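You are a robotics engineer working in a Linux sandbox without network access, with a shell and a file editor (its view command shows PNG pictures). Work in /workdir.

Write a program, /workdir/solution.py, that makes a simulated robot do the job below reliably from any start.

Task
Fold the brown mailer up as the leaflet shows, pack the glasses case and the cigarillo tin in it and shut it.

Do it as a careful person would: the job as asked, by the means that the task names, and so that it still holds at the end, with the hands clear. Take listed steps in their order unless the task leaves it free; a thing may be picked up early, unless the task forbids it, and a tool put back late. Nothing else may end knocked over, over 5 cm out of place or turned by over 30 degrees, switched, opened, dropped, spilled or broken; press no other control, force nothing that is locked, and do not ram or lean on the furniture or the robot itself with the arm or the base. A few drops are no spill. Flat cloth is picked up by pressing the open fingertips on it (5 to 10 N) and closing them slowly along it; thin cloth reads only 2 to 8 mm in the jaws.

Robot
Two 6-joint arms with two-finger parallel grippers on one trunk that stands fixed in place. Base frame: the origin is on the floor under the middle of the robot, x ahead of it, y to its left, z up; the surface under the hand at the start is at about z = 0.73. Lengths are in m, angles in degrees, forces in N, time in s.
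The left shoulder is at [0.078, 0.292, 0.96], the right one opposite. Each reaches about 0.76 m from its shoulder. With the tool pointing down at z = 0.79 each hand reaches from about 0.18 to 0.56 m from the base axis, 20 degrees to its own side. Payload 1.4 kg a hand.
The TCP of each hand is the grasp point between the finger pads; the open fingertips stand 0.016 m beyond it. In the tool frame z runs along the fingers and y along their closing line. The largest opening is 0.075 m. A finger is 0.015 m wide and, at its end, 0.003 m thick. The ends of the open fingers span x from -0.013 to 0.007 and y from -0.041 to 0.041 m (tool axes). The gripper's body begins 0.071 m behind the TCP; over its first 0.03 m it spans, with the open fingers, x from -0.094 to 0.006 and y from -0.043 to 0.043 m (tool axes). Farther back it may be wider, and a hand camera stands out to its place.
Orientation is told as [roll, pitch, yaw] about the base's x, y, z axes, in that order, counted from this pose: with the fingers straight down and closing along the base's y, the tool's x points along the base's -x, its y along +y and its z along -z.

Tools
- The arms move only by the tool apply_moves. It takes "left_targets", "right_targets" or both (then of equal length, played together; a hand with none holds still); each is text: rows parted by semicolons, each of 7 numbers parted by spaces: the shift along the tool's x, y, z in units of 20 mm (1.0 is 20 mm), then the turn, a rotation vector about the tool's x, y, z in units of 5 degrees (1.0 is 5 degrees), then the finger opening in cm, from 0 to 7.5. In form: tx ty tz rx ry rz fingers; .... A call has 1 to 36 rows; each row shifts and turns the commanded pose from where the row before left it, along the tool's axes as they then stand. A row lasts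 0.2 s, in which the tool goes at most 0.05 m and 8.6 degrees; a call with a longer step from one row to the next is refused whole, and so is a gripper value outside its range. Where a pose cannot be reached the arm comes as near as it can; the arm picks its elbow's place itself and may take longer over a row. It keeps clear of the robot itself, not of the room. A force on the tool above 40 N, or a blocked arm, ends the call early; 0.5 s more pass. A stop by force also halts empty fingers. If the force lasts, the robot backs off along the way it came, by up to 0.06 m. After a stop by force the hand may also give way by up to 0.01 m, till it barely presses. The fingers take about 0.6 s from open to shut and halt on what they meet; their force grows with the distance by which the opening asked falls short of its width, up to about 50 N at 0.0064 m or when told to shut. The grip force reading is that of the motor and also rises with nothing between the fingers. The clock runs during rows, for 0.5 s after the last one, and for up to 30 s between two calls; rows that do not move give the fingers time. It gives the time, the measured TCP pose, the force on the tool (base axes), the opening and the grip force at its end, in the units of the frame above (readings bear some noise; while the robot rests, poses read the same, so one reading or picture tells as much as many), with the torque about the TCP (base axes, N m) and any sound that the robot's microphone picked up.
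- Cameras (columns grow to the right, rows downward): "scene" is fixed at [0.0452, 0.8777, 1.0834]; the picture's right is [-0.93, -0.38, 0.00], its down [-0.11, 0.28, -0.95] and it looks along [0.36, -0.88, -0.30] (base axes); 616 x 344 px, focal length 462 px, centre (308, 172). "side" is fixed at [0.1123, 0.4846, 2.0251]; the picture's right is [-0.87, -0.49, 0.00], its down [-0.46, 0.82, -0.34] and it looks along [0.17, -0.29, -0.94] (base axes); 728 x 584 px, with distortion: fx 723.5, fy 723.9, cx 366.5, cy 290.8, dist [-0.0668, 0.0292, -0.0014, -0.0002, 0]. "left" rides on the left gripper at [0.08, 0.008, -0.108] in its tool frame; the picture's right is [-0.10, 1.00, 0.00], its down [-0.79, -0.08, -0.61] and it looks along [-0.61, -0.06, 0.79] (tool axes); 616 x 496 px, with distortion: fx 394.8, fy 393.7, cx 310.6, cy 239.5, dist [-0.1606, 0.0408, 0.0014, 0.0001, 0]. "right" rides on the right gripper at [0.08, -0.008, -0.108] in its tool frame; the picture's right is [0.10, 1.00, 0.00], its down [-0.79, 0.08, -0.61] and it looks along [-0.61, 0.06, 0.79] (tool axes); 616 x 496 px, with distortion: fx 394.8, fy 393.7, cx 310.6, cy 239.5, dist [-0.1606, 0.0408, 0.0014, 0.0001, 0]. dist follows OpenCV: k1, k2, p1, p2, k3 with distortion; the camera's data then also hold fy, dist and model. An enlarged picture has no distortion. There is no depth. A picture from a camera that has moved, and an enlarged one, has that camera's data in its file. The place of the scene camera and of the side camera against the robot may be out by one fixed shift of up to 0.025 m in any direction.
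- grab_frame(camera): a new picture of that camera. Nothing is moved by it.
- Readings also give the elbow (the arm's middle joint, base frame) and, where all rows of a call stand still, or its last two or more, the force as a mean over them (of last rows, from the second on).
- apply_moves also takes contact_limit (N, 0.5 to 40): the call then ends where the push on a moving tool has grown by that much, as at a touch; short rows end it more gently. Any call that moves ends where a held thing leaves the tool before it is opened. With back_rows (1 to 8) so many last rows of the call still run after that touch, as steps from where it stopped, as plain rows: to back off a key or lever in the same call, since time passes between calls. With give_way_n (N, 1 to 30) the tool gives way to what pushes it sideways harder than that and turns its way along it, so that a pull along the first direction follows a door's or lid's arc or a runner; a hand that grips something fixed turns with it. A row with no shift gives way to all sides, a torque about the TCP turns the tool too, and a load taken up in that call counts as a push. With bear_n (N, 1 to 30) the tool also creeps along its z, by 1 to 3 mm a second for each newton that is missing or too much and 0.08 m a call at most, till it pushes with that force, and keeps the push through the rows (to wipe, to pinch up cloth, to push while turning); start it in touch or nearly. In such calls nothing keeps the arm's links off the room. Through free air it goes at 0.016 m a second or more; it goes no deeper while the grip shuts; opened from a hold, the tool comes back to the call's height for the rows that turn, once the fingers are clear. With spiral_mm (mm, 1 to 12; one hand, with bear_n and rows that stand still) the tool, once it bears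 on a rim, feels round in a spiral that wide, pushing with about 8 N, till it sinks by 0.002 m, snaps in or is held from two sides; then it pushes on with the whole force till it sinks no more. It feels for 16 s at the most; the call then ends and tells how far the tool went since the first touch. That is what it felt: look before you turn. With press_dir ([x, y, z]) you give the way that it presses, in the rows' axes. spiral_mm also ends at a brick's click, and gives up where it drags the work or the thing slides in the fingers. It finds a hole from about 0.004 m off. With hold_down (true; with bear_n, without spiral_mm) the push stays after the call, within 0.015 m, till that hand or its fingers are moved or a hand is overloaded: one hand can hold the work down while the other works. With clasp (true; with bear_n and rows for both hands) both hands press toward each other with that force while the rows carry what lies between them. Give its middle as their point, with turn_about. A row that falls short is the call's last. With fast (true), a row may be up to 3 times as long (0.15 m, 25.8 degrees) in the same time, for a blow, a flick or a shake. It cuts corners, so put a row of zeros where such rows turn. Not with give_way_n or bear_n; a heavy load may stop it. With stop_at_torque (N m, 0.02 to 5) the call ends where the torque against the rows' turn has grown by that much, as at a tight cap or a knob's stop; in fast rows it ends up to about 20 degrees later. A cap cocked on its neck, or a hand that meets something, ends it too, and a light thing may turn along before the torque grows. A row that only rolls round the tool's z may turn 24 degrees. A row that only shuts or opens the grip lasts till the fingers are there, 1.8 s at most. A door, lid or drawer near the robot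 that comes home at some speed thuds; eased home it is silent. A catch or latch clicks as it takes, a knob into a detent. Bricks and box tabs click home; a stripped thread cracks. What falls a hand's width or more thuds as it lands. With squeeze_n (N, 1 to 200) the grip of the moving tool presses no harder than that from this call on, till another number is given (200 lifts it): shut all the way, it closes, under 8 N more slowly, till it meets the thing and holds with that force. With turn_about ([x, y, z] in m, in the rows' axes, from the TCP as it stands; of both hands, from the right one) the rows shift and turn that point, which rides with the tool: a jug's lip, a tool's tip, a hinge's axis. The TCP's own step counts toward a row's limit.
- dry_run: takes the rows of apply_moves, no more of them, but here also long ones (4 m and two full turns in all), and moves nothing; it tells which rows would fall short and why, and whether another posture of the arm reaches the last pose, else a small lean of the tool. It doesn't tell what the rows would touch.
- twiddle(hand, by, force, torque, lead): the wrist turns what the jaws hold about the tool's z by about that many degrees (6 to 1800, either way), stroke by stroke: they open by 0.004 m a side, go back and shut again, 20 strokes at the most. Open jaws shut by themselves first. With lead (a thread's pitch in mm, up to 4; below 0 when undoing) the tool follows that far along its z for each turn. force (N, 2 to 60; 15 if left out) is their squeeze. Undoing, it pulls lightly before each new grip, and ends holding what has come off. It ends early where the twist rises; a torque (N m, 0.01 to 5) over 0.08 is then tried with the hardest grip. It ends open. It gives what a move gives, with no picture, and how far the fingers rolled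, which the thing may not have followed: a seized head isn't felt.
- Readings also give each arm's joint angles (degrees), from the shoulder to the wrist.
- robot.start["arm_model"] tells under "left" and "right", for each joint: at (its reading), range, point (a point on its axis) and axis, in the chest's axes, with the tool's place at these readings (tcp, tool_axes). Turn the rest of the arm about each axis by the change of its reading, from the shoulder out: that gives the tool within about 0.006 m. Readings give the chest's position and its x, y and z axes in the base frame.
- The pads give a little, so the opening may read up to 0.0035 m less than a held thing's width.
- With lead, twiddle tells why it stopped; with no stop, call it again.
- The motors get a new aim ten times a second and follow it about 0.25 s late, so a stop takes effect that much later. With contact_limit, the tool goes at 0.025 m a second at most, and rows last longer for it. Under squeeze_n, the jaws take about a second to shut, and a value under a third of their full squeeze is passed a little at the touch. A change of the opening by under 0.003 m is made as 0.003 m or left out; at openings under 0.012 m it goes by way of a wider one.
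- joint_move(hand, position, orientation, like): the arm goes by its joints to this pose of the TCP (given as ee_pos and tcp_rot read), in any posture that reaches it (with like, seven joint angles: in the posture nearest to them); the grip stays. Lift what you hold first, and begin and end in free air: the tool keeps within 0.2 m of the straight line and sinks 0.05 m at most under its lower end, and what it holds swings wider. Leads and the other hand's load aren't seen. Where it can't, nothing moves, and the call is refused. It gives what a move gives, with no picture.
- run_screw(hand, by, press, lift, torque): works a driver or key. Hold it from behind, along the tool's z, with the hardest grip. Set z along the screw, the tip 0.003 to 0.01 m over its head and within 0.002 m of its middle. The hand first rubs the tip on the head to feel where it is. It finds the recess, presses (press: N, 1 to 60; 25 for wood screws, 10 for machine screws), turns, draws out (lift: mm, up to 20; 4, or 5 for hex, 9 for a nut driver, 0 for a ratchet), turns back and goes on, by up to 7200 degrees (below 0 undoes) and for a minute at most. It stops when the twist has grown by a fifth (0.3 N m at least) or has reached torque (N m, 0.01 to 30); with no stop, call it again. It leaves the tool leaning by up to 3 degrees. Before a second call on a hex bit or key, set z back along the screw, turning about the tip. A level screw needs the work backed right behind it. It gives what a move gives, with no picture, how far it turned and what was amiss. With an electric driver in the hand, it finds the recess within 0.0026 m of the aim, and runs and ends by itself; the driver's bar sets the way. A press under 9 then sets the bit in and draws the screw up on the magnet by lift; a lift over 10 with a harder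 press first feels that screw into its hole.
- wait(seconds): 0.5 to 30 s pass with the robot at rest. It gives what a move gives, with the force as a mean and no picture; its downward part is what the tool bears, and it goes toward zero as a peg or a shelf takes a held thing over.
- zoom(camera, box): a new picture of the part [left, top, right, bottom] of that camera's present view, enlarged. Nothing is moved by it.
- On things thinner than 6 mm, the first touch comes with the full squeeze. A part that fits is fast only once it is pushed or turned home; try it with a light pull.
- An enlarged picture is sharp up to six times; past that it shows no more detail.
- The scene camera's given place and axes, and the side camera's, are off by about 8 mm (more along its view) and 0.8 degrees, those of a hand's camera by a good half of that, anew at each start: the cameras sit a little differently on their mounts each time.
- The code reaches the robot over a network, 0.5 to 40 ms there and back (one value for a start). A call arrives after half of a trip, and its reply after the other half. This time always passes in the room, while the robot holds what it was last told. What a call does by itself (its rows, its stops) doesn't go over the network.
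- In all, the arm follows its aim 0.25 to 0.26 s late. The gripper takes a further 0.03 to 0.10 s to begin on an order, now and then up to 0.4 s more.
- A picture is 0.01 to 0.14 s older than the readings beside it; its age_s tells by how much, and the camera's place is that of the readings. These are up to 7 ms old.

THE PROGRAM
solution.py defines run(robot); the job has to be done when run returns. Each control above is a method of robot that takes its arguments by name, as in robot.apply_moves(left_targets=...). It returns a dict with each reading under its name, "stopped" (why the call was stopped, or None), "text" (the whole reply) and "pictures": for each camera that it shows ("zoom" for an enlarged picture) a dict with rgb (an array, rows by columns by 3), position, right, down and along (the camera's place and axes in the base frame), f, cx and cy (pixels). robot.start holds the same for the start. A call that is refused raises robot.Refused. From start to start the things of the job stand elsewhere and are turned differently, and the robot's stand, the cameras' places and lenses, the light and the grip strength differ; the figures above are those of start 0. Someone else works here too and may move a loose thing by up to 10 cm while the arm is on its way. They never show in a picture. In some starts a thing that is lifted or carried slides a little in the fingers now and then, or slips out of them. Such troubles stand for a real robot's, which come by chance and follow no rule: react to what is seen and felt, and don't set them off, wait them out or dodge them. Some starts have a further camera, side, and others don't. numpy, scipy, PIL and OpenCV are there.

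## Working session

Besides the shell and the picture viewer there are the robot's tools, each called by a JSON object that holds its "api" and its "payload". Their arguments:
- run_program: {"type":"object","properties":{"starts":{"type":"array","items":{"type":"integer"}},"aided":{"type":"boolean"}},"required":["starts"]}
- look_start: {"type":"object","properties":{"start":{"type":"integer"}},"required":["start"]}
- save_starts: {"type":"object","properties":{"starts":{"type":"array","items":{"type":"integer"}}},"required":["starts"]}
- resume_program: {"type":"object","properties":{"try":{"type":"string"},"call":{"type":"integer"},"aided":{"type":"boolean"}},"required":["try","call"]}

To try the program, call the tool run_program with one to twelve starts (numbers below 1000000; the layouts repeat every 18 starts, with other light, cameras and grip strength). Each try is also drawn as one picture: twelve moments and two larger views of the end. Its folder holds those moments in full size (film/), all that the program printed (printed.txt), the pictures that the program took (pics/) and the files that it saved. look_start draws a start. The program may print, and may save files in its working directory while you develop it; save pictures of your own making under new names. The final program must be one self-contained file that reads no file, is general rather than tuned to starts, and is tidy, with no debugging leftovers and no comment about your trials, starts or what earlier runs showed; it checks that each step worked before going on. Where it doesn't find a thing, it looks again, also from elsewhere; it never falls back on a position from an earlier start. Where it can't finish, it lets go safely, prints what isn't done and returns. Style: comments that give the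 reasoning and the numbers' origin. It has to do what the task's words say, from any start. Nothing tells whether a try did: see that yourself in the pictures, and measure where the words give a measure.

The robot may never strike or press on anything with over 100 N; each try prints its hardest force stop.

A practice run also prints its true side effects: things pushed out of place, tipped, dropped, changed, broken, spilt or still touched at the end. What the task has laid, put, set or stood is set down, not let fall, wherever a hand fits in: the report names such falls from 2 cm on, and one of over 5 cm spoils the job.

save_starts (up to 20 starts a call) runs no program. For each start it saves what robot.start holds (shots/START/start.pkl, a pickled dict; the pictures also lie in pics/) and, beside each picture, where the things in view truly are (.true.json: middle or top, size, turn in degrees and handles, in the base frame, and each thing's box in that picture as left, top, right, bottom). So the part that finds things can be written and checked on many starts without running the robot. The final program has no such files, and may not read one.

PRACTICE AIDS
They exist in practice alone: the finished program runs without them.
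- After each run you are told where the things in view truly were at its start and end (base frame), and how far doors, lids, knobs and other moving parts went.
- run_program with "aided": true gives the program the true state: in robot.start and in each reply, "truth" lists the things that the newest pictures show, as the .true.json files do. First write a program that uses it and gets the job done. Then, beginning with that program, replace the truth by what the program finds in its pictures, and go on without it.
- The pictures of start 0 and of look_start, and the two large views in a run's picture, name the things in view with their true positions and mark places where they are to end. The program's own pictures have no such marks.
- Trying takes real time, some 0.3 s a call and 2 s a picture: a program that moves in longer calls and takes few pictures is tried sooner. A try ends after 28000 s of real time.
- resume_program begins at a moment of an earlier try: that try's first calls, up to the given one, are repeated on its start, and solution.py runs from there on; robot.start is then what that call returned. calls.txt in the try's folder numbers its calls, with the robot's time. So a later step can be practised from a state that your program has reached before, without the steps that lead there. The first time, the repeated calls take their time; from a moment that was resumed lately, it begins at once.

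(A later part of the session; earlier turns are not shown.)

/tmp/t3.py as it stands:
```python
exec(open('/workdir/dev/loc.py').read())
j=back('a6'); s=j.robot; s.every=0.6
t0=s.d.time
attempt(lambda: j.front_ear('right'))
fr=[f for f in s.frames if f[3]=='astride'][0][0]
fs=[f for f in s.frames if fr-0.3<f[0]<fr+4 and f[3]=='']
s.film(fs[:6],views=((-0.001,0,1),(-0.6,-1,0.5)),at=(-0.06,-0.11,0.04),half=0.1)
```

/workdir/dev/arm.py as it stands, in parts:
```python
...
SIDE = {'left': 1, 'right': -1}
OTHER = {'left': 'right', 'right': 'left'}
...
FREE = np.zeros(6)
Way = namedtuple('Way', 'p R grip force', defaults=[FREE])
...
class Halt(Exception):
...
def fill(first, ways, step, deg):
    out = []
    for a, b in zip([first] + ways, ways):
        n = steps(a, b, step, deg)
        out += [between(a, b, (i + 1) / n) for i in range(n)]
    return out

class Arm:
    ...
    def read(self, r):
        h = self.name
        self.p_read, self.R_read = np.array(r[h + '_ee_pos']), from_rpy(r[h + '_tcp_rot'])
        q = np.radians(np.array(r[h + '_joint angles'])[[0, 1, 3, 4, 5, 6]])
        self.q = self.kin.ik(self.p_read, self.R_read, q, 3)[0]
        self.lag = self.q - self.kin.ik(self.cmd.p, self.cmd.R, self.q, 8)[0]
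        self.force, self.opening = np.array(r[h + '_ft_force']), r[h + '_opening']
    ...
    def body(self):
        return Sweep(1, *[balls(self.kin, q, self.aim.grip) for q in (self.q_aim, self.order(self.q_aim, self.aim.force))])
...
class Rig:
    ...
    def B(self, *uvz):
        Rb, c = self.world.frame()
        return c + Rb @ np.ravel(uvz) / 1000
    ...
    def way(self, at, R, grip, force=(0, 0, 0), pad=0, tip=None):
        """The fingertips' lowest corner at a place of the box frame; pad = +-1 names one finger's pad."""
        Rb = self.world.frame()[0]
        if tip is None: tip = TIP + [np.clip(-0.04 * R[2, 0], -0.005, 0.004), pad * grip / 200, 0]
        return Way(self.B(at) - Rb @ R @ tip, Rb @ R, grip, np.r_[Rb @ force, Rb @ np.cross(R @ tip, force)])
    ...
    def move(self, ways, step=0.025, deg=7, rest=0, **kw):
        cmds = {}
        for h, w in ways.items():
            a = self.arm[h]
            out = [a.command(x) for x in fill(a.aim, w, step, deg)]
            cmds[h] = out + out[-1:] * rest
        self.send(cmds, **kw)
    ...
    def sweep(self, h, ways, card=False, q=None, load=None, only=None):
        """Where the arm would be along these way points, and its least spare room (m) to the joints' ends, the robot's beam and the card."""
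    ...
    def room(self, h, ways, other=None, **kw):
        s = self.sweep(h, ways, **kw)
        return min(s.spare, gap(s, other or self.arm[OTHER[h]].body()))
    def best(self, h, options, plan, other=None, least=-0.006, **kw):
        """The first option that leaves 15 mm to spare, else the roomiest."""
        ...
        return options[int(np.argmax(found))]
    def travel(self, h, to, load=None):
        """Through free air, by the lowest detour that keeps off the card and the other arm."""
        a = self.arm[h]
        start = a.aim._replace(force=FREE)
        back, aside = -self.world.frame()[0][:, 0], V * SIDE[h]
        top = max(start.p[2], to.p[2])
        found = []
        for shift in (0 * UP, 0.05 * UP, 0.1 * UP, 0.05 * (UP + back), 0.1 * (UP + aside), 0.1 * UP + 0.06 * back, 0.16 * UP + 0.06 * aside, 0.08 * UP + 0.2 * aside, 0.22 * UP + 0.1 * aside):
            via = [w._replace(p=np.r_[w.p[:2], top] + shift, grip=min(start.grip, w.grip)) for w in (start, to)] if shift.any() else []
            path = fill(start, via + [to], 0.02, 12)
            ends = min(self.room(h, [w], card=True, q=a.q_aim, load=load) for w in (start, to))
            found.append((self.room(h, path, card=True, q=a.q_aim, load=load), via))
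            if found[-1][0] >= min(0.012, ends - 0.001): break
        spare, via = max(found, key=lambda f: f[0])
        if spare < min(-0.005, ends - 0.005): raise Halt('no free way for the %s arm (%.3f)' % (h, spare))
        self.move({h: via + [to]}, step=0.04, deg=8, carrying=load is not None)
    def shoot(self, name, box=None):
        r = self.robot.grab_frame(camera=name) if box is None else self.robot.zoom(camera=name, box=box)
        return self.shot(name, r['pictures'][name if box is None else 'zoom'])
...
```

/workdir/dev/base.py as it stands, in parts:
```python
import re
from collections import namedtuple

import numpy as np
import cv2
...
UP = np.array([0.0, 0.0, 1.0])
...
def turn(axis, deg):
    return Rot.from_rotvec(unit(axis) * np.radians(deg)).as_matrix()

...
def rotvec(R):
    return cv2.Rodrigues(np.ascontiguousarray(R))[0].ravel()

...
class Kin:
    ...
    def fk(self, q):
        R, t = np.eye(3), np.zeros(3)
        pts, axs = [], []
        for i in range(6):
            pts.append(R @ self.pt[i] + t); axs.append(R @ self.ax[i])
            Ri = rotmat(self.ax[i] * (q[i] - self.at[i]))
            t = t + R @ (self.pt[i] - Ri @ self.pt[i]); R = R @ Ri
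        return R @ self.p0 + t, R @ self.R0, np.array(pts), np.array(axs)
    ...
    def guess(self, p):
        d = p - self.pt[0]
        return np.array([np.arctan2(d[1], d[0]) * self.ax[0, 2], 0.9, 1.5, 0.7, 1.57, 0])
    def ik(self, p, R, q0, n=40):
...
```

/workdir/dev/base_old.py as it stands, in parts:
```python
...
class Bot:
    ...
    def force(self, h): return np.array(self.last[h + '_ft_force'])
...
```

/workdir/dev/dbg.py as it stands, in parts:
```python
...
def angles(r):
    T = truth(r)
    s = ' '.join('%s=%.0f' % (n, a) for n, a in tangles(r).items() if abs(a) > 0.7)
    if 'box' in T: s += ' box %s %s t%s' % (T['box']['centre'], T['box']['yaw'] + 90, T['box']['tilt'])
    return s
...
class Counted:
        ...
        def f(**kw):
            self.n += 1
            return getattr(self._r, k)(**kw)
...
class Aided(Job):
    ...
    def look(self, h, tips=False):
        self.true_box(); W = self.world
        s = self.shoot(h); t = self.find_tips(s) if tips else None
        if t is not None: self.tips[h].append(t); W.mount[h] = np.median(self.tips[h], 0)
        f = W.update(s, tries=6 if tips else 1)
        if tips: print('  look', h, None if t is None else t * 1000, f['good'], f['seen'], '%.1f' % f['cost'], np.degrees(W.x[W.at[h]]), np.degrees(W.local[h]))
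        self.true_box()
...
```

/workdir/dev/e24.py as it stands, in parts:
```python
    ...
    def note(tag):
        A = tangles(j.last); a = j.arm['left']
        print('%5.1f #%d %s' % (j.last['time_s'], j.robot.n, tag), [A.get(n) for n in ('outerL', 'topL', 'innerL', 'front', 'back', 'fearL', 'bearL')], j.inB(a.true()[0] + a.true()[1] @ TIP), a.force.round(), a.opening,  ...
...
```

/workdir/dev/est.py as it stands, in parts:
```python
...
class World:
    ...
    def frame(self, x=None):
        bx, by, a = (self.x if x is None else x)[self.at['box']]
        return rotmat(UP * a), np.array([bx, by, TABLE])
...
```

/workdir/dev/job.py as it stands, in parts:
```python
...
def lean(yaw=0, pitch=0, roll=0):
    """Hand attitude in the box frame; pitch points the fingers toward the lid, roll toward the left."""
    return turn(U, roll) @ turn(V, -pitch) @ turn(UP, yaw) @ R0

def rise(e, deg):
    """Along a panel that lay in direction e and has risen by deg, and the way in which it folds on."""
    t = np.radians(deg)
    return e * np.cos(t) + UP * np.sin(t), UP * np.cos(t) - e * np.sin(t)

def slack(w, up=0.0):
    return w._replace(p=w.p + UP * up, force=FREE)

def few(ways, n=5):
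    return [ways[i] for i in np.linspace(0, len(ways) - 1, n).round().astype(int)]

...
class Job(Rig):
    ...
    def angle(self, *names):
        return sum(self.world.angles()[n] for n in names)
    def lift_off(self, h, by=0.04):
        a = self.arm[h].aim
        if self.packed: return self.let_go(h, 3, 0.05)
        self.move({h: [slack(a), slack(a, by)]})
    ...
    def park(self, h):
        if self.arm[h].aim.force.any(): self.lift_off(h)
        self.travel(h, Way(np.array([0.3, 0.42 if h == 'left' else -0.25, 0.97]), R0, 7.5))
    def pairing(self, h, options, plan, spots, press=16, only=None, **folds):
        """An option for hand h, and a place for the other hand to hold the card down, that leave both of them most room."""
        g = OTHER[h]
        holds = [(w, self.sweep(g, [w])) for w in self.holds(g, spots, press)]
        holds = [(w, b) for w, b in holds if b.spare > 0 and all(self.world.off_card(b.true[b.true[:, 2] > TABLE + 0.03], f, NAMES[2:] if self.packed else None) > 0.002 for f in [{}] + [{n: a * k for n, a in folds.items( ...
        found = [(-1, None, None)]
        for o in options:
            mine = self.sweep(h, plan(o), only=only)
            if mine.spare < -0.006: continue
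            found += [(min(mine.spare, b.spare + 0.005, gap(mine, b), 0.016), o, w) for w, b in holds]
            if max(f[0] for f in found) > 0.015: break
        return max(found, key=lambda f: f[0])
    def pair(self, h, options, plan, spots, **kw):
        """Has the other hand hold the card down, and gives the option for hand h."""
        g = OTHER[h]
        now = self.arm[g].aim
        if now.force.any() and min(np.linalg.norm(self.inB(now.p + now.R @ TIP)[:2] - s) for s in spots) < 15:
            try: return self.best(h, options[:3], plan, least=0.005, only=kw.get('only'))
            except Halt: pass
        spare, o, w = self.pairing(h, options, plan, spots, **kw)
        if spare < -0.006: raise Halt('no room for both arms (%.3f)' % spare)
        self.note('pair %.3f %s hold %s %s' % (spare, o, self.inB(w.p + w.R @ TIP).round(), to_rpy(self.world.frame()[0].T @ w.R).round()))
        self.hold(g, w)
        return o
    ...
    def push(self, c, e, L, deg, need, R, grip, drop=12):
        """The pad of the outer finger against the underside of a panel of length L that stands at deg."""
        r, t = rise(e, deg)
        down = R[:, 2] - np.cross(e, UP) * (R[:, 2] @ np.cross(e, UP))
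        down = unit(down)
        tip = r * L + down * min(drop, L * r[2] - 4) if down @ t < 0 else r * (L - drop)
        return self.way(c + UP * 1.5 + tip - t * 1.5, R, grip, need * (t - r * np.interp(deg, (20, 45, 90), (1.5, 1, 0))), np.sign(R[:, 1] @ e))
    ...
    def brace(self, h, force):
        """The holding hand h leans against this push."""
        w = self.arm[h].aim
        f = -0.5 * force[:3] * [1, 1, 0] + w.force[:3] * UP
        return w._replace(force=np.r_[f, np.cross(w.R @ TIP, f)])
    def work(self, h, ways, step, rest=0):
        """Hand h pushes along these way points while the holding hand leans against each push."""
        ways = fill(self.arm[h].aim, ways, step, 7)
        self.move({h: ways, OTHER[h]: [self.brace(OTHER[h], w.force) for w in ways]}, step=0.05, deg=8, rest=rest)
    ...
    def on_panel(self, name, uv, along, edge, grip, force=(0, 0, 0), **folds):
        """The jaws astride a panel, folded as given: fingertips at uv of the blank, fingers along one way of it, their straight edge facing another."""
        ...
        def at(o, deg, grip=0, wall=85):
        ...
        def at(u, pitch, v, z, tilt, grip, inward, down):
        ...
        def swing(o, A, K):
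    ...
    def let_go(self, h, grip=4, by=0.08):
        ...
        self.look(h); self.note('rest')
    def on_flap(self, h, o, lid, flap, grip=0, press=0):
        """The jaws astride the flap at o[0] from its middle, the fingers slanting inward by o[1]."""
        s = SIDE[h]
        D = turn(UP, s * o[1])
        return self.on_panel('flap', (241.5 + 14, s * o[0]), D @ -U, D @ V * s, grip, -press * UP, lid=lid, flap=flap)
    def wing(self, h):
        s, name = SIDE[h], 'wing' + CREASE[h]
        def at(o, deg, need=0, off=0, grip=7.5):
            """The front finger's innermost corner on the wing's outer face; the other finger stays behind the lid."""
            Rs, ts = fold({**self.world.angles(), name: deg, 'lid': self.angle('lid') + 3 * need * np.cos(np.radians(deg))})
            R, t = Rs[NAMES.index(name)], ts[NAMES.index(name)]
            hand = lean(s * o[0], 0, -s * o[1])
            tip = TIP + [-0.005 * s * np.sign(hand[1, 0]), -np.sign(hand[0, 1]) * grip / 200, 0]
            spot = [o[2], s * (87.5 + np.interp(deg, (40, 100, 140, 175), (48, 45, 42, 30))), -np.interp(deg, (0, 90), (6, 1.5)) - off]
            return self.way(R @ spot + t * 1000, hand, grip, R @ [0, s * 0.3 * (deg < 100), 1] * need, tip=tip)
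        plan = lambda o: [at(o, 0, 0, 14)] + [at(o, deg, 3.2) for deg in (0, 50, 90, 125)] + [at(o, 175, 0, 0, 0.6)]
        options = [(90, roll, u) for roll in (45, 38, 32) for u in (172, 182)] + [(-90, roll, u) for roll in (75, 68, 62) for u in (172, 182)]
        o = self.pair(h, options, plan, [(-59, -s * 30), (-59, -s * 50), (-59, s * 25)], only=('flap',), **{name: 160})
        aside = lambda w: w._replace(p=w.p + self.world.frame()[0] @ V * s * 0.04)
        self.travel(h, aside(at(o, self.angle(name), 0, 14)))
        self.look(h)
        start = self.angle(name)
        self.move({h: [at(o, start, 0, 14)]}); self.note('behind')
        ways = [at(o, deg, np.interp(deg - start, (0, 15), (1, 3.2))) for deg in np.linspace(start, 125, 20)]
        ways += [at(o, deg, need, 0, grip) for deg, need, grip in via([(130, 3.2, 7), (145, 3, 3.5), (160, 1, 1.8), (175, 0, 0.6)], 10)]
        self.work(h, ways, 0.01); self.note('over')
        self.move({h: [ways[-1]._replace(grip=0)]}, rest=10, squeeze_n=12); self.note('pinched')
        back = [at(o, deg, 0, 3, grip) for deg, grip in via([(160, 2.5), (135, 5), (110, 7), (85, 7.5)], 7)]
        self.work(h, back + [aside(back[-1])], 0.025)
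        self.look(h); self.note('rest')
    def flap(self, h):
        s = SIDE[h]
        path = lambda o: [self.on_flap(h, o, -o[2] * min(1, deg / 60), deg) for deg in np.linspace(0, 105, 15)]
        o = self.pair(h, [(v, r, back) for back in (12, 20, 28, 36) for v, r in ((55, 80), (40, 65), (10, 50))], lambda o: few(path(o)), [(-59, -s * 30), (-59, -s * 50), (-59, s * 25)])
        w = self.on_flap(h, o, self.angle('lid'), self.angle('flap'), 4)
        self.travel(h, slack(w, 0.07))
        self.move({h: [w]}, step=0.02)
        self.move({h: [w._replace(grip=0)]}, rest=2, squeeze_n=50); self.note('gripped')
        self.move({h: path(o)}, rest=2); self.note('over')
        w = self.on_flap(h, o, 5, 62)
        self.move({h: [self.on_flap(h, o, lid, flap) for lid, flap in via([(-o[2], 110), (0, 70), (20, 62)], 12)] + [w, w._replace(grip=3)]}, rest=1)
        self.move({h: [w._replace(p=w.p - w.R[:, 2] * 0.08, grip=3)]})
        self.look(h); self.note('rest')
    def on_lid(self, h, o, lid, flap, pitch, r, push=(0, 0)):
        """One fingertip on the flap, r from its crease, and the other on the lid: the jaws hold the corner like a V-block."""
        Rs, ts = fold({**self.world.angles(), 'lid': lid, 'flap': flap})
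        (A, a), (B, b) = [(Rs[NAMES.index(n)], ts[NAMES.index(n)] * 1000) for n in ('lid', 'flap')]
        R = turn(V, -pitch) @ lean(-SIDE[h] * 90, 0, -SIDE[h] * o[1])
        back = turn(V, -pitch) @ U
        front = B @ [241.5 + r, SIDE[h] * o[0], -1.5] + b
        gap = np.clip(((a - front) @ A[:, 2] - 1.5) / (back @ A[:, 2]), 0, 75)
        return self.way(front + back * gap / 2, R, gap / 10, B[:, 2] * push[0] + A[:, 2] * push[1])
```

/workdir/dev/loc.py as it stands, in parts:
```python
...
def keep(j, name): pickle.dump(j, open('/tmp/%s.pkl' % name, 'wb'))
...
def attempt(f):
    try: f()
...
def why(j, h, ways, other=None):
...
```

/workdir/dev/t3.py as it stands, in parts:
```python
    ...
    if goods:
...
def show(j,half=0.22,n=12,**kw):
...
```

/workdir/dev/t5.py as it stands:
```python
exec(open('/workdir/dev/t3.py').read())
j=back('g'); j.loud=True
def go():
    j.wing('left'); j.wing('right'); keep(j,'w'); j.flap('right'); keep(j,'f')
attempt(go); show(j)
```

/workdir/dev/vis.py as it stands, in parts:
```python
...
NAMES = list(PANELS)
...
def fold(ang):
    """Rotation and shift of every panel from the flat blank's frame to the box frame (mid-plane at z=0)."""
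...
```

```bash
cd /workdir/dev; python3 - <<'EOF'
s=open('arm.py').read()
old=s[s.index("    def travel(self"):s.index("    def shoot(self")]
new='''    def swing(self, h, a, b):
        """Way points between a and b. A wide turn goes joint by joint, since the shorter way round may cross the end of the wrist's range."""
        kin = self.arm[h].kin
        if np.linalg.norm(rotvec(a.R.T @ b.R)) < 1.5: return []
        qa, qb = [kin.ik(w.p, w.R, kin.guess(w.p))[0] for w in (a, b)]
        return [Way(*kin.fk(qa + (qb - qa) * t)[:2], b.grip) for t in (0.25, 0.5, 0.75)]
    def travel(self, h, to, load=None):
        """Through free air, by the lowest detour that keeps off the card and the other arm."""
        a = self.arm[h]
        start = a.aim._replace(force=FREE)
        back, aside = -self.world.frame()[0][:, 0], V * SIDE[h]
        top = max(start.p[2], to.p[2])
        ends = min(self.room(h, [w], card=True, load=load) for w in (start, to))
        found = []
        for shift in (0 * UP, 0.05 * UP, 0.1 * UP, 0.05 * (UP + back), 0.1 * (UP + aside), 0.1 * UP + 0.06 * back, 0.16 * UP + 0.06 * aside, 0.08 * UP + 0.2 * aside, 0.22 * UP + 0.1 * aside):
            first, last = [w._replace(p=np.r_[w.p[:2], top] + shift, grip=min(start.grip, w.grip)) for w in (start, to)] if shift.any() else (start, to)
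            via = [first] + self.swing(h, first, last) + [last]
            via = via if shift.any() else via[1:-1]
            found.append((self.room(h, fill(start, via + [to], 0.02, 12), card=True, q=a.q_aim, load=load), via))
            if found[-1][0] >= min(0.012, ends - 0.001): break
        spare, via = max(found, key=lambda f: f[0])
        if spare < min(-0.005, max(ends, -0.03) - 0.005): raise Halt('no free way for the %s arm (%.3f)' % (h, spare))
        self.move({h: via + [to]}, step=0.04, deg=8, carrying=load is not None)
'''
s=s.replace(old,new)
open('arm.py','w').write(s)
EOF
python3 t5.py | cut -c1-520 | tail -n +6
```

```text
 58.9 pair 0.016 (-90, 75, 172) hold [-59.  26.  42.] [ -0. -25. -90.] |  | box 381 141 -3.5 t0 | 
 61.5 free |  | box 381 141 -3.5 t0 | front/Rfp0:14.3 front/Rfp1:16.7 front/Rfm0:17.4 front/Rfm1:21.0 case/tin:0.6
 79.2 behind |  | box 380 140 -3.6 t0 | case/tin:1.0 front/Lfp1:14.2 front/Lfm0:24.5 front/Lfm1:13.3 front/Lfp0:23.2
 85.9 over | wingR=173 | box 381 141 -3.3 t0 | front/Lfp0:20.2 front/Lfp1:16.1 front/Lfm0:21.6 front/Lfm1:18.5 case/tin:0.9 back/topL:1.9 back/topR:1.9 Rfp0/wingR:7.2 flap/L31:0.6 front/topL:1.1 front/topR:1.2 bearL/topL:4.2 bearR/topR:4.2 bearR/outerR:0.1 lid/Rfm1:7.8 bearL/outerL:0.1 lid/Rfm0:5.1
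 88.6 pinched | wingR=180 | box 381 141 -3.3 t0 | front/Lfp0:17.2 front/Lfp1:12.3 front/Lfm0:19.9 front/Lfm1:11.5 lid/Rfm0:12.0 lid/Rfm1:1.5 Rfp0/wingR:8.8 case/tin:0.5 Rfp1/wingR:3.4 lid/Rfp1:1.8
 90.9 rest | wingR=102 | box 381 141 -3.3 t0 | front/Lfp0:17.9 front/Lfp1:12.6 front/Lfm0:17.6 front/Lfm1:13.3 lid/Rfm0:3.5 Rfp0/wingR:4.4 case/tin:0.9 lid/Rfm1:0.6
 90.9 pair 0.016 (40, 65, 20) hold [-59.  26.  42.] [ -0. -25. -90.] |  | box 381 141 -3.3 t0 | 
 93.7 free |  | box 380 141 -3.3 t0 | front/Lfp0:17.4 front/Lfp1:12.2 front/Lfm0:17.9 front/Lfm1:13.4 case/tin:0.8
103.0 gripped | front=87 back=91 lid=3 flap=-3 | box 396 142 -4.0 t0 | case/tin:1.6 front/Lfp0:18.9 front/Lfp1:51.3 front/Lfm0:20.2 front/Lfm1:30.1 flap/Rfp0:13.9 flap/Rfm2:15.3 back/topL:1.2 back/topR:1.2 flap/Rfp2:17.4 flap/Rfm0:19.0 fearR/outerR:0.1
108.1 over | back=83 flap=91 | box 394 142 -3.0 t0 | front/Lfp0:22.1 front/Lfp1:30.3 front/Lfm0:18.4 front/Lfm1:20.3 flap/Rfp0:18.7 flap/Rfp1:17.6 flap/Rfp2:21.2 flap/Rfm0:23.9 flap/Rfm1:18.9 flap/Rfm2:14.2 case/tin:2.3 back/topL:1.0 back/topR:1.1 bearR/outerR:0.1 bearL/topL:2.0 bearR/topR:2.1 flap/L31:2.1 Rfp1/wingR:4.4
113.3 rest | front=89 flap=72 | box 386 141 -3.3 t0 | front/Lfp0:23.4 front/Lfp1:30.7 front/Lfm0:33.0 front/Lfm1:23.1 flap/Rfp0:25.1 flap/Rfp1:17.5 flap/Rfp2:27.1 flap/Rfm0:21.8 flap/Rfm1:12.5 flap/Rfm2:16.4 Rfp1/wingR:25.1 bearL/topL:5.9 bearR/topR:5.9 case/tin:1.6 bearL/outerL:0.1 bearR/outerR:0.1 back/topL:1.8 back/topR:1.8 flap/L31:18.8 flap/L40:4.0 front/topL:1.7 front/topR:1.7 fearL/outerL:0.1 fearR/outerR:0.1
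```

```bash
cd /workdir/dev; cat > /tmp/k.py <<'EOF'
exec(open('/workdir/dev/t3.py').read())
j=back('w'); W=j.world
for box in [(0.385,0.14,-3),(0.385,0.14,-15),(0.385,0.14,10),(0.42,0.14,-3),(0.42,0.14,-15),(0.385,0.2,-3),(0.385,0.2,-15),(0.42,0.2,-3),(0.45,0.14,-3),(0.385,0.26,-3),(0.385,0.26,-20)]:
    W.x[W.at['box']]=[box[0],box[1],np.radians(box[2])]
    out=[]
    for rho in (70,80,90):
        ok=0
        for top in range(60,140,5):
            if j.sweep('right',[j.on_flap('right',(60,rho),0,d,0,3) for d in np.linspace(0,top,5)]).spare>0.004: ok=top
        out.append(ok)
    print(box,out)
EOF
python3 /tmp/k.py
```

```text
(0.385, 0.14, -3) [85, 85, 110]
(0.385, 0.14, -15) [80, 75, 65]
(0.385, 0.14, 10) [90, 100, 115]
(0.42, 0.14, -3) [90, 95, 115]
(0.42, 0.14, -15) [85, 85, 90]
(0.385, 0.2, -3) [95, 100, 115]
(0.385, 0.2, -15) [90, 90, 110]
(0.42, 0.2, -3) [100, 115, 115]
(0.45, 0.14, -3) [95, 105, 115]
(0.385, 0.26, -3) [110, 115, 115]
(0.385, 0.26, -20) [105, 110, 115]
```

```bash
cd /workdir/dev; python3 - <<'EOF'
s=open('job.py').read()
old=s[s.index("    def flap(self"):]
new='''    def flap(self, h):
        self.park(OTHER[h])
        start = self.angle('lid')
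        path = lambda o: [self.on_flap(h, o, start + (7 - start) * min(1, deg / 20), deg, 0, 3) for deg in np.linspace(self.angle('flap'), o[2], 15)]
        o = self.best(h, [(60, slant, top) for top in (102, 94, 86, 78) for slant in (90, 80, 70)], lambda o: few(path(o)), least=0)
        at = lambda: self.on_flap(h, o, self.angle('lid'), self.angle('flap'), 4)
        self.travel(h, at()._replace(p=at().p - at().R[:, 2] * 0.05))
        self.look(h)
        self.move({h: [at()]}, step=0.02)
        self.move({h: [at()._replace(grip=0)]}, rest=2, squeeze_n=50); self.note('gripped')
        self.move({h: path(o)}, rest=6); self.note('over')
        self.move({h: [self.on_flap(h, o, lid, flap) for lid, flap in via([(7, o[2]), (0, 0.56 * o[2])], 7)]})
        self.let_go(h, 3, 0.05)
    def on_lid(self, h, o, lid, flap, pitch, r, push=(0, 0)):
        """One fingertip on the flap, r from its crease, and the other on the lid: the jaws hold the corner like a V-block."""
        Rs, ts = fold({**self.world.angles(), 'lid': lid, 'flap': flap})
        (A, a), (B, b) = [(Rs[NAMES.index(n)], ts[NAMES.index(n)] * 1000) for n in ('lid', 'flap')]
        R = turn(V, -pitch) @ lean(-SIDE[h] * 90, 0, -SIDE[h] * o[1])
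        back = turn(V, -pitch) @ U
        front = B @ [241.5 + r, SIDE[h] * o[0], -1.5] + b
        gap = np.clip(((a - front) @ A[:, 2] - 1.5) / (back @ A[:, 2]), 0, 75)
        return self.way(front + back * gap / 2, R, gap / 10, B[:, 2] * push[0] + A[:, 2] * push[1])
    def shut(self, h):
        self.park(OTHER[h])
        def path(o):
            lid, flap = self.angle('lid'), self.angle('flap')
            keys = [(lid, flap, o[2], 44, 0, 0), (lid + 8, flap + 14, o[2], 44, 2, 0), (lid + 14, 90, o[2], 42, 3.5, 0), (26, 108, o[2] / 2, 40, 5, 2), (40, 116, 8, 39, 6, 4), (54, 116, 22, 38, 6, 4), (67, 112, 33, 36, 5.5, 4)]
            return [self.on_lid(h, o, *k[:4], k[4:]) for k in via(keys, 25)]
        def press(o, lid, grip, force):
            r, t = rise(U, 90 + lid)
            return self.way(U * 59 + V * SIDE[h] * o[0] + UP * 69.5 + r * 82 - t * 1.5, turn(V, -30) @ lean(-SIDE[h] * 90, 0, -SIDE[h] * o[1]), grip, t * force, -SIDE[h])
        o = self.best(h, [(0, roll, pitch) for pitch in (-20, -12) for roll in (0, 10, 20)], lambda o: few(path(o)) + [press(o, 90, 7.5, 8)])
        self.travel(h, slack(path(o)[0], 0.03))
        self.look(h)
        ways = path(o)
        self.move({h: ways[:13]}, step=0.012); self.note('bent')
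        self.move({h: ways[13:]}, step=0.012); self.note('entered')
        self.move({h: [press(o, *k) for k in via([(68, 4.6, 4), (72, 6.5, 4), (80, 7.5, 4), (92, 7.5, 8)], 10)]}, step=0.01, rest=10); self.note('pressed')
        w = self.arm[h].aim
        self.move({h: [slack(w), slack(w, 0.09)]})
        self.look(h); self.note('rest')
'''
s=s.replace(old,new)
open('job.py','w').write(s)
EOF
cat > t6.py <<'EOF'
exec(open('/workdir/dev/t3.py').read())
j=back('w'); j.loud=True
def go():
    j.flap('right'); keep(j,'f'); j.shut('left'); keep(j,'s')
attempt(go); show(j)
EOF
python3 t6.py | cut -c1-520
```

```text
 93.7 free |  | box 380 141 -3.3 t0 | front/Lfp0:17.4 front/Lfp1:12.2 front/Lfm0:17.9 front/Lfm1:13.4 case/tin:0.8
 98.6 best 0.003 (60, 90, 78) |  | box 380 141 -3.3 t0 | case/tin:1.0
101.9 gripped |  | box 378 141 -3.6 t0 | case/tin:1.0 flap/Rfp0:36.5 flap/Rfm0:36.6 bearR/outerR:0.1
107.4 over | back=91 lid=34 flap=42 | box 422 137 -0.0 t3 | flap/Rfp0:45.7 flap/Rfm0:57.2 case/tin:1.3 bearL/outerL:0.4 back/topL:2.2 back/topR:2.2 lid/Rfp0:39.1 bearR/outerR:0.6 fearL/outerL:0.1 flap/Rfm1:34.6 fearR/outerR:0.1 lid/Rfp1:23.0 flap/Rfp1:7.0
111.7 free | lid=13 flap=21 | box 443 141 -4.0 t0 | case/front:1.0 back/topL:1.3 back/topR:1.5 flap/Rfp0:34.5 flap/Rfm0:36.0 case/tin:1.4 front/tin:0.8 lid/Rfp0:43.2 fearL/outerL:0.1 bearL/outerL:0.1 bearR/outerR:0.1
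HALT the left arm has no room to work (-1.101)
```

```bash
cd /workdir/dev; python3 - <<'EOF'
s=open('job.py').read()
old=s[s.index("    def flap(self"):s.index("    def on_lid(self")]
new='''    def flap(self, h):
        s = SIDE[h]
        path = lambda o: [self.on_flap(h, o, -o[2] * min(1, deg / 60), deg) for deg in np.linspace(self.angle('flap'), o[3], 15)]
        options = [(50, slant, back, top) for top in (102, 92, 82) for back in (0, 8, 14) for slant in (90, 78, 66)]
        o = self.pair(h, options, lambda o: few(path(o)), [(-59, -s * 30), (-59, -s * 50)], flap=105, lid=10)
        at = lambda: self.on_flap(h, o, self.angle('lid'), self.angle('flap'), 4)
        self.travel(h, at()._replace(p=at().p - at().R[:, 2] * 0.06))
        self.look(h)
        self.move({h: [at()]}, step=0.02)
        self.move({h: [at()._replace(grip=0)]}, rest=2, squeeze_n=50); self.note('gripped')
        self.move({h: path(o)}, rest=6); self.note('over')
        self.move({h: [self.on_flap(h, o, lid, flap) for lid, flap in via([(-o[2], o[3]), (0, 0.56 * o[3])], 7)]})
        self.let_go(h, 3, 0.06)
'''
s=s.replace(old,new)
s=s.replace("only=('flap',), **{name: 160})","only=('flap',), flap=105, lid=10, **{name: 160})")
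s=s.replace("try: return self.best(h, options[:3], plan, least=0.005, only=kw.get('only'))","try: return self.best(h, options[:9], plan, least=0.005, only=kw.get('only'))")
s=s.replace("(241.5 + 14, s * o[0])","(241.5 + 18, s * o[0])")
open('job.py','w').write(s)
EOF
cat > t5.py <<'EOF'
exec(open('/workdir/dev/t3.py').read())
j=back('g'); j.loud=True
def go():
    j.wing('left'); j.wing('right'); keep(j,'w')
attempt(go); show(j)
EOF
python3 t5.py | cut -c1-120;python3 t6.py | cut -c1-520
```

```text
HALT no room for both arms (-1.000)
 90.9 best 0.014 (50, 90, 14, 102) |  | box 381 141 -3.3 t0 | 
 94.2 gripped |  | box 381 141 -3.4 t0 | front/Lfp0:18.9 front/Lfp1:12.7 front/Lfm0:17.3 front/Lfm1:13.8 case/tin:1.1 flap/Rfp0:18.2 flap/Rfm0:11.5 bearL/outerL:0.1 flap/Rfm1:21.1 flap/Rfp1:15.6
 99.9 over | front=86 back=83 lid=20 flap=73 topL=87 innerL=92 topR=87 innerR=92 wingR=125 | box 402 146 -1.1 t0 | front/Lfp0:24.1 front/Lfp1:26.5 front/Lfm0:20.0 front/Lfm1:29.2 flap/Rfp0:74.6 flap/Rfp1:81.0 flap/Rfm0:34.5 flap/Rfm1:20.2 case/tin:1.5 bearR/outerR:0.2 lid/Rfp0:16.2 lid/Rfp1:16.2 flap/L31:21.0 bearL/topL:10.9 bearR/topR:11.0 bearL/outerL:0.1 Rfp1/wingR:173.5
104.2 free | lid=9 flap=67 topL=89 innerL=90 topR=89 innerR=90 wingR=102 | box 394 141 -4.2 t0 | front/Lfp0:21.9 front/Lfp1:23.7 front/Lfm0:28.7 front/Lfm1:26.3 flap/Rfp0:32.5 flap/Rfp1:24.2 flap/Rfm0:23.2 flap/Rfm1:17.7 Rfp1/wingR:25.7 bearL/topL:5.3 bearR/topR:5.3 case/tin:1.9 bearL/outerL:0.1 bearR/outerR:0.1 flap/L31:24.0 fearL/topL:3.1 fearR/topR:3.2 fearL/outerL:0.2 fearR/outerR:0.2
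HALT the left arm has no room to work (-1.006)
```

```bash
cd /workdir/dev; python3 - <<'EOF'
s=open('job.py').read()
old=s[s.index("    def on_flap(self"):s.index("    def wing(self")]
s=s.replace(old,'')
old=s[s.index("    def flap(self"):s.index("    def on_lid(self")]
new='''    def flap(self, h):
        s = SIDE[h]
        def at(o, deg, grip=0, pull=0, lid=0):
            """The jaws astride the flap, the fingers slanting inward by o[0]."""
            D = turn(UP, s * o[0])
            return self.on_panel('flap', (241.5 + 18, s * 42), D @ -U, D @ V * s, grip, pull * U, lid=lid, flap=deg)
        path = lambda o: [at(o, deg, 0, np.interp(deg, (0, 15), (0, 2.2))) for deg in np.linspace(self.angle('flap'), o[1], 15)]
        options = [(slant, top) for top in (104, 94, 84) for slant in (90, 78, 66)]
        o = self.pair(h, options, lambda o: few(path(o)), [(-59, -s * 30), (-59, -s * 50)], flap=105, lid=3)
        astride = lambda: at(o, self.angle('flap'), 4, 0, self.angle('lid'))
        self.travel(h, astride()._replace(p=astride().p - astride().R[:, 2] * 0.06))
        self.look(h)
        self.move({h: [astride()]}, step=0.02)
        self.move({h: [astride()._replace(grip=0)]}, rest=2, squeeze_n=50); self.note('gripped')
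        self.work(h, path(o), 0.02, rest=8); self.note('over')
        self.work(h, [at(o, deg) for deg in np.linspace(o[1], 0.56 * o[1], 7)[1:]], 0.02)
        self.let_go(h, 3, 0.06)
'''
s=s.replace(old,new)
s=s.replace("only=('flap',), flap=105, lid=10, **{name: 160})","only=('flap',), **{name: 160})")
s=s.replace("f = -0.5 * force[:3] * [1, 1, 0]","f = -(0.8 if self.packed else 0.5) * force[:3] * [1, 1, 0]")
open('job.py','w').write(s)
EOF
cat > t5.py <<'EOF'
exec(open('/workdir/dev/t3.py').read())
j=back('g'); j.loud=True
def go():
    j.flap('right'); keep(j,'f'); j.wing('right'); j.wing('left'); keep(j,'w')
attempt(go); show(j)
EOF
cat > t6.py <<'EOF'
exec(open('/workdir/dev/t3.py').read())
j=back('w'); j.loud=True
def go():
    j.shut('left'); keep(j,'s')
attempt(go); show(j)
EOF
python3 t5.py | cut -c1-420;python3 t6.py | cut -c1-520
```

```text
 38.6 pair 0.013 (66, 84) hold [-59.  47.  43.] [ -0. -40. -90.] |  | box 383 141 -2.7 t0 | 
HALT no free way for the right arm (-0.014)
HALT the left arm has no room to work (-1.081)
```

```bash
cd /workdir/dev; cat > /tmp/k.py <<'EOF'
exec(open('/workdir/dev/t3.py').read())
j=back('g'); h='right'; s=-1
def at(o, deg, grip=0, pull=0, lid=0):
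    D = turn(UP, s * o[0])
    return j.on_panel('flap', (241.5 + 18, s * 42), D @ -U, D @ V * s, grip, pull * U, lid=lid, flap=deg)
for sl in (90,78,66):
    print(sl, ['%.3f'%j.sweep(h,[at((sl,),d,0,2.2) for d in np.linspace(0,top,5)]).spare for top in (84,94,104)])
    why(j,h,[at((sl,),d,0,2.2) for d in (0,50,84,104)])
j=back('w'); h='left'
for k in [(0,57,-20,44),(14,90,-20,42),(26,108,-10,40),(54,116,22,38),(67,112,33,36)]:
    why(j,h,[j.on_lid(h,(0,0),*k)])
EOF
python3 /tmp/k.py
```

```text
90 ['0.012', '0.010', '0.008']
   right [ 60.9 -58.  206. ] err 0.000 [ 30.  39. 112. -61.  33.   1.] beam 0.156 card -0.006 
   right [ 44.  -58.  198.3] err 0.000 [ 34.  37. 124. -71.  37. -49.] beam 0.140 card 0.006 
   right [ 38.9 -58.  186.5] err 0.000 [ 35.  43. 127. -80.  38. -83.] beam 0.117 card 0.014 
   right [ 48.1 -58.  181. ] err 0.000 [  34.   48.  124.  -82.   37. -103.] beam 0.124 card -0.003 
78 ['0.011', '-0.000', '-1.018']
   right [ 61.  -56.8 209.2] err 0.000 [ 31.  32. 106. -27.  36. -17.] beam 0.166 card -0.006 
   right [ 41.6 -56.8 200.4] err 0.000 [ 38.  29. 127. -55.  50. -57.] beam 0.136 card 0.010 
   right [ 35.7 -56.8 186.9] err 0.000 [ 41.  40. 132. -80.  55. -85.] beam 0.087 card 0.016 
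   right [ 44.7 -58.7 180.2] err 0.018 [  39.   50.  128.  -88.   54. -101.] beam 0.092 card 0.006 
66 ['0.013', '-1.005', '-1.054']
   right [ 61.  -55.  212.2] err 0.000 [ 34.  31.  94.   2.  42. -29.] beam 0.167 card -0.006 
   right [ 39.3 -55.  202.3] err 0.000 [ 43.  23. 126. -42.  65. -59.] beam 0.141 card 0.010 
   right [ 32.8 -55.  187.2] err 0.000 [ 47.  38. 134. -79.  73. -85.] beam 0.064 card 0.017 
   right [ 41.3 -58.7 179.4] err 0.054 [  45.   52.  131.  -88.   71. -100.] beam 0.063 card 0.009 
   left [ 48.2   0.  217.6] err 0.126 [ 26.  61.  18.  88.  82. -68.] beam 0.119 card 0.047 
   left [ 21.1   0.  178.3] err 0.040 [ 28.  49.  54.  88.  82. -67.] beam 0.140 card -0.009 
   left [  6.8   0.  157.6] err 0.000 [ 30.  36.  80.  74.  86. -64.] beam 0.161 card -0.009 
   left [-27.4  -0.  123. ] err 0.000 [ 41.  11. 127.  24. 103. -54.] beam 0.131 card 0.011 
   left [-39.   -0.  103.8] err 0.000 [ 46.   9. 140.   5. 112. -52.] beam 0.099 card 0.008 
```

```bash
cd /workdir/dev; python3 - <<'EOF'
s=open('job.py').read()
s=s.replace("def pairing(self, h, options, plan, spots, press=16, only=None, **folds):","def pairing(self, h, options, plan, spots, press=16, only=None, enough=0.015, **folds):")
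s=s.replace("if max(f[0] for f in found) > 0.015: break","if max(f[0] for f in found) > enough: break")
s=s.replace("[(-59, -s * 30), (-59, -s * 50)], flap=105, lid=3)","[(-59, -s * 30), (-59, -s * 50)], enough=0.004, flap=105, lid=3)")
s=s.replace("(26, 108, o[2] / 2, 40, 5, 2), (40, 116, 8, 39, 6, 4)","(26, 108, o[2], 40, 5, 2), (40, 116, 12, 39, 6, 4)")
s=s.replace("for pitch in (-20, -12) for roll in (0, 10, 20)]","for pitch in (-10, 0, 8, 16) for roll in (0, 10, 20)]")
s=s.replace("few(path(o)) + [press(o, 90, 7.5, 8)])","[slack(path(o)[0], 0.015)] + few(path(o)) + [press(o, 90, 7.5, 8)])").replace("self.travel(h, slack(path(o)[0], 0.03))","self.travel(h, slack(path(o)[0], 0.015))")
open('job.py','w').write(s)
EOF
python3 t5.py | cut -c1-420;python3 t6.py | cut -c1-520
```

```text
 38.6 pair 0.008 (90, 104) hold [-59.  47.  43.] [ -0. -40. -90.] |  | box 383 141 -2.7 t0 | 
HALT no free way for the right arm (-0.014)
 94.6 best 0.017 (0, 0, 8) |  | box 381 141 -3.3 t0 | front/Lfp0:18.4 front/Lfp1:11.8 front/Lfm0:16.2 front/Lfm1:13.8 case/tin:1.1
HALT the left arm cannot reach [505. 134. 981.]
```

```bash
cd /workdir/dev; python3 - <<'EOF'
s=open('arm.py').read()
old=s[s.index("    def travel(self"):s.index("    def shoot(self")]
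new='''    def travel(self, h, to, load=None):
        """Through free air, by the shortest detour that keeps off the card and the other arm."""
        start = self.arm[h].aim._replace(force=FREE)
        back, aside = -self.world.frame()[0][:, 0], V * SIDE[h]
        other, grip = self.arm[OTHER[h]].body(), min(start.grip, to.grip)
        def spare(a, b):
            path = [a] + fill(a, self.swing(h, a, b) + [b], 0.02, 12)
            return self.room(h, path, other, card=True, load=load)
        def exits(w):
            """Places near w from which the way to w is free, each with what it lacks of the room that w itself has (12 mm at most)."""
            shifts = [(0, 0, 0, 0), (5, 0, 0, 0), (10, 0, 0, 0), (0, 0, 0, 6), (0, 0, 0, 12), (5, 5, 0, 0), (10, 6, 0, 0), (0, 0, 10, 0), (4, 0, 10, 0), (10, 0, 10, 0), (16, 0, 6, 0), (8, 0, 20, 0)]
            need = min(0.012, spare(w, w) - 0.001)
            ends = [w._replace(p=w.p + np.array(k) / 100 @ [UP, back, aside, -w.R[:, 2]], grip=grip if any(k) else w.grip) for k in shifts]
            return [(e, spare(w, e) - need, min(0.012, spare(e, e) - 0.001)) for e in ends]
        length = lambda pair: np.linalg.norm(np.diff([start.p, pair[0][0].p, pair[1][0].p, to.p], axis=0), axis=1).sum()
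        best = -0.012, None
        for (a, lack_a, need_a), (b, lack_b, need_b) in sorted(product(exits(start), exits(to)), key=length):
            if min(lack_a, lack_b) <= best[0]: continue
            score = min(lack_a, lack_b, spare(a, b) - max(0.003, min(need_a, need_b)))
            if score > best[0]: best = score, [a] + self.swing(h, a, b) + [b]
            if score >= 0: break
        if best[1] is None: raise Halt('no free way for the %s arm' % h)
        self.move({h: best[1] + [to]}, step=0.04, deg=8, carrying=load is not None)
'''
s=s.replace(old,new)
open('arm.py','w').write(s)
s=open('base.py').read()
s=s.replace("from collections import namedtuple\n","from collections import namedtuple\nfrom itertools import product\n")
open('base.py','w').write(s)
s=open('job.py').read()
s=s.replace("""    def shut(self, h):
        self.park(OTHER[h])
""","""    def shut(self, h):
        self.park(OTHER[h])
        if self.arm[h].aim.force.any(): self.lift_off(h)
""")
s=s.replace("""        g = OTHER[h]
        now = self.arm[g].aim
""","""        g = OTHER[h]
        now = self.arm[g].aim
        if self.arm[h].aim.force.any(): self.lift_off(h)
""")
open('job.py','w').write(s)
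EOF
time python3 t5.py | cut -c1-420;python3 t6.py | cut -c1-520
```

```text
 38.6 pair 0.008 (90, 104) hold [-59.  47.  43.] [ -0. -40. -90.] |  | box 383 141 -2.7 t0 | 
 57.2 gripped |  | box 383 140 -2.9 t0 | case/tin:1.0 front/Lfp1:12.8 front/Lfm1:17.9 front/Lfp0:34.1 front/Lfm0:21.9 flap/Rfp0:19.5 flap/Rfm0:32.5 flap/Rfp1:17.4 flap/Rfm1:16.5 bearR/outerR:0.1
 65.6 over | back=83 lid=5 flap=105 wingR=-6 | box 378 138 -3.0 t0 | front/Lfp0:30.5 front/Lfp1:35.4 front/Lfm0:25.5 front/Lfm1:32.5 flap/Rfp0:31.1 flap/Rfp1:24.2 flap/Rfm0:27.8 flap/Rfm1:31.7 case/tin:2.5 lid/Rfp0:31.8 bearL/outerL:0.1 front/topL:0.5 front/topR:0.5 bearR/outerR:0.4 lid/Rfp1:36.4 lid/Rfm0:11.0 fearR/outerR:0.2 fearL/outerL:0.2 lid/Rfm1:4.3 Rfp1/wingR:2.9 Rfp3/wingR:2.1 Lfp0/tin:0.7 R50/wingR:2.0 Rfp2
 70.9 free | back=90 lid=0 flap=56 wingR=-0 | box 377 138 -3.2 t0 | front/Lfp0:25.7 front/Lfp1:27.9 front/Lfm0:20.6 front/Lfm1:20.3 lid/Rfp1:39.6 flap/Rfp0:26.2 flap/Rfp1:33.8 flap/Rfm0:22.0 flap/Rfm1:23.0 R50/wingR:1.3 bearL/topL:1.8 bearR/topR:1.8 case/tin:1.5 bearL/outerL:0.3 case/front:0.4 Lfp0/tin:0.1 front/tin:0.1 back/topL:0.3 back/topR:0.4 bearR/outerR:0.3 fearL/outerL:0.1 lid/Rfp0:20.2 front/topL:2.1 front/t
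 70.9 best 0.022 (-90, 75, 172) |  | box 377 138 -3.2 t0 | 
 75.1 behind |  | box 377 138 -3.2 t0 | front/Lfp0:21.3 front/Lfp1:14.6 front/Lfm0:20.7 front/Lfm1:14.9 case/tin:0.6 front/Lfp2:3.8 front/Lfm2:1.4
 81.8 over | front=91 back=88 wingR=4 | box 379 142 -1.9 t0 | front/Lfp0:23.0 front/Lfp1:19.0 front/Lfp2:8.4 front/Lfm0:23.4 front/Lfm1:26.6 front/Lfm2:7.0 case/tin:0.8 Rfp0/wingR:3.3 back/topL:2.6 back/topR:2.6 front/topL:1.5 front/topR:1.5 front/tin:0.2 R50/wingR:16.5 bearL/outerL:0.1 bearL/topL:5.6 bearR/outerR:0.1 bearR/topR:5.6 Rfp3/wingR:9.5 Rfm1/wingR:3.5 lid/Rfp0:3.9
 84.5 pinched | back=89 lid=2 wingR=1 | box 378 142 -2.1 t0 | front/Lfp0:17.4 front/Lfp1:19.4 front/Lfm0:13.4 front/Lfm1:19.5 lid/Rfp0:15.0 lid/Rfm1:5.3 Rfp3/wingR:3.1 Rfm1/wingR:4.9 case/tin:0.6 front/Lfp2:3.4 front/Lfm2:10.3 lid/Rfm0:7.6 Rfm0/wingR:5.1 Rfp2/wingR:1.6 Rfp1/wingR:1.4
 86.8 rest | lid=0 wingR=15 | box 378 142 -2.3 t0 | front/Lfp0:15.1 front/Lfp1:18.1 front/Lfp2:5.2 front/Lfm0:12.6 front/Lfm1:15.5 front/Lfm2:9.5 lid/Rfm1:0.9 R50/wingR:3.5 Rfp3/wingR:0.8 case/tin:0.6
 89.6 free |  | box 378 142 -2.3 t0 | front/Lfp0:14.3 front/Lfp1:13.7 front/Lfp2:3.3 front/Lfm0:13.1 front/Lfm1:10.6 front/Lfm2:7.6 case/tin:1.0
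 89.6 pair 0.016 (90, 45, 172) hold [-59. -26.  42.] [  0. -25.  90.] |  | box 378 142 -2.3 t0 | 
103.4 behind | front=89 | box 380 142 -2.7 t0 | case/tin:24.5 front/tin:0.1 Rfm0/tin:23.9 front/Rfp0:20.5 front/Rfp1:15.1 front/Rfm0:24.0 front/Rfm1:13.7
110.1 over | wingL=173 | box 382 141 -3.8 t0 | front/Rfp0:22.0 front/Rfp1:25.4 front/Rfm0:24.6 front/Rfm1:20.8 case/tin:0.8 Lfp0/wingL:11.4 back/topL:3.0 back/topR:3.0 Rfm0/tin:0.1 front/topL:2.5 front/topR:2.5 bearL/topL:3.6 bearR/topR:3.6 bearR/outerR:0.1 Lfm1/lid:8.3 bearL/outerL:0.1 Lfm0/lid:10.8
112.8 pinched | back=91 wingL=180 | box 382 141 -3.4 t0 | front/Rfp0:15.2 front/Rfp1:15.4 front/Rfm0:21.4 front/Rfm1:20.6 Lfm0/lid:8.6 Lfm1/lid:4.2 Lfp0/wingL:9.9 case/tin:0.5 back/topL:0.3 back/topR:0.3 Lfp0/lid:7.0 Lfm0/wingL:4.2 Lfm1/wingL:1.9 Lfp1/wingL:1.8
115.1 rest | wingL=102 | box 382 141 -3.2 t0 | front/Rfp0:15.8 front/Rfp1:15.2 front/Rfm0:21.3 front/Rfm1:21.7 Lfm0/lid:3.4 Lfm1/lid:1.3 Lfp0/wingL:5.3 case/tin:0.6
117.9 free |  | box 382 142 -3.1 t0 | front/Rfp0:14.7 front/Rfp1:15.0 front/Rfm0:20.9 front/Rfm1:20.6 case/tin:0.8
121.8 best 0.016 (0, 10, 0) |  | box 382 142 -3.0 t0 | case/tin:0.9
132.2 bent | back=83 lid=5 flap=103 | box 382 143 -3.1 t0 | case/tin:1.0 flap/Lfm0:3.8 back/topL:1.0 back/topR:1.0 flap/Lfp0:12.6 bearL/topL:3.2 bearR/topR:3.2 bearL/outerL:0.1 bearR/outerR:0.1
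135.1 entered | lid=71 flap=96 topL=86 innerL=93 topR=86 innerR=93 wingR=6 | box 390 140 -3.0 t26 | flap/Lfp0:16.9 flap/Lfm0:8.1 bearL/topL:10.9 bearR/topR:10.0 case/tin:0.8 bearL/outerL:0.3 bearR/outerR:0.1 flap/wingL:4.7 outerR/wingR:8.5 flap/front:3.8 fearR/innerR:1.5 front/topL:1.0 front/topR:0.9 back/tin:0.6 front/Lfm0:3.2
140.4 pressed | front=91 lid=52 flap=87 wingR=15 | box 396 139 -2.8 t36 | outerR/wingR:3.6 bearL/outerL:0.3 bearL/topL:11.9 bearR/topR:11.5 front/Lfm0:8.3 back/tin:1.0 flap/Lfp0:12.1 flap/Lfm0:1.3 case/tin:1.1 bearR/innerR:1.0 front/topL:3.6 front/topR:3.6 bearL/innerL:1.0 front/Lfm1:6.8
142.3 rest | front=89 lid=31 flap=59 | box 384 139 -2.9 t0 | front/topL:2.1 front/topR:2.1 front/Lfm1:6.3 back/tin:0.6 flap/Lfp0:8.9 bearL/topL:14.1 bearL/innerL:1.4 bearR/topR:14.0 bearR/innerR:1.4 case/tin:0.8 outerR/wingR:1.2 front/Lfm0:0.7 flap/Lfm1:0.6
real	0m32.923s
user	0m33.074s
sys	0m0.048s
```

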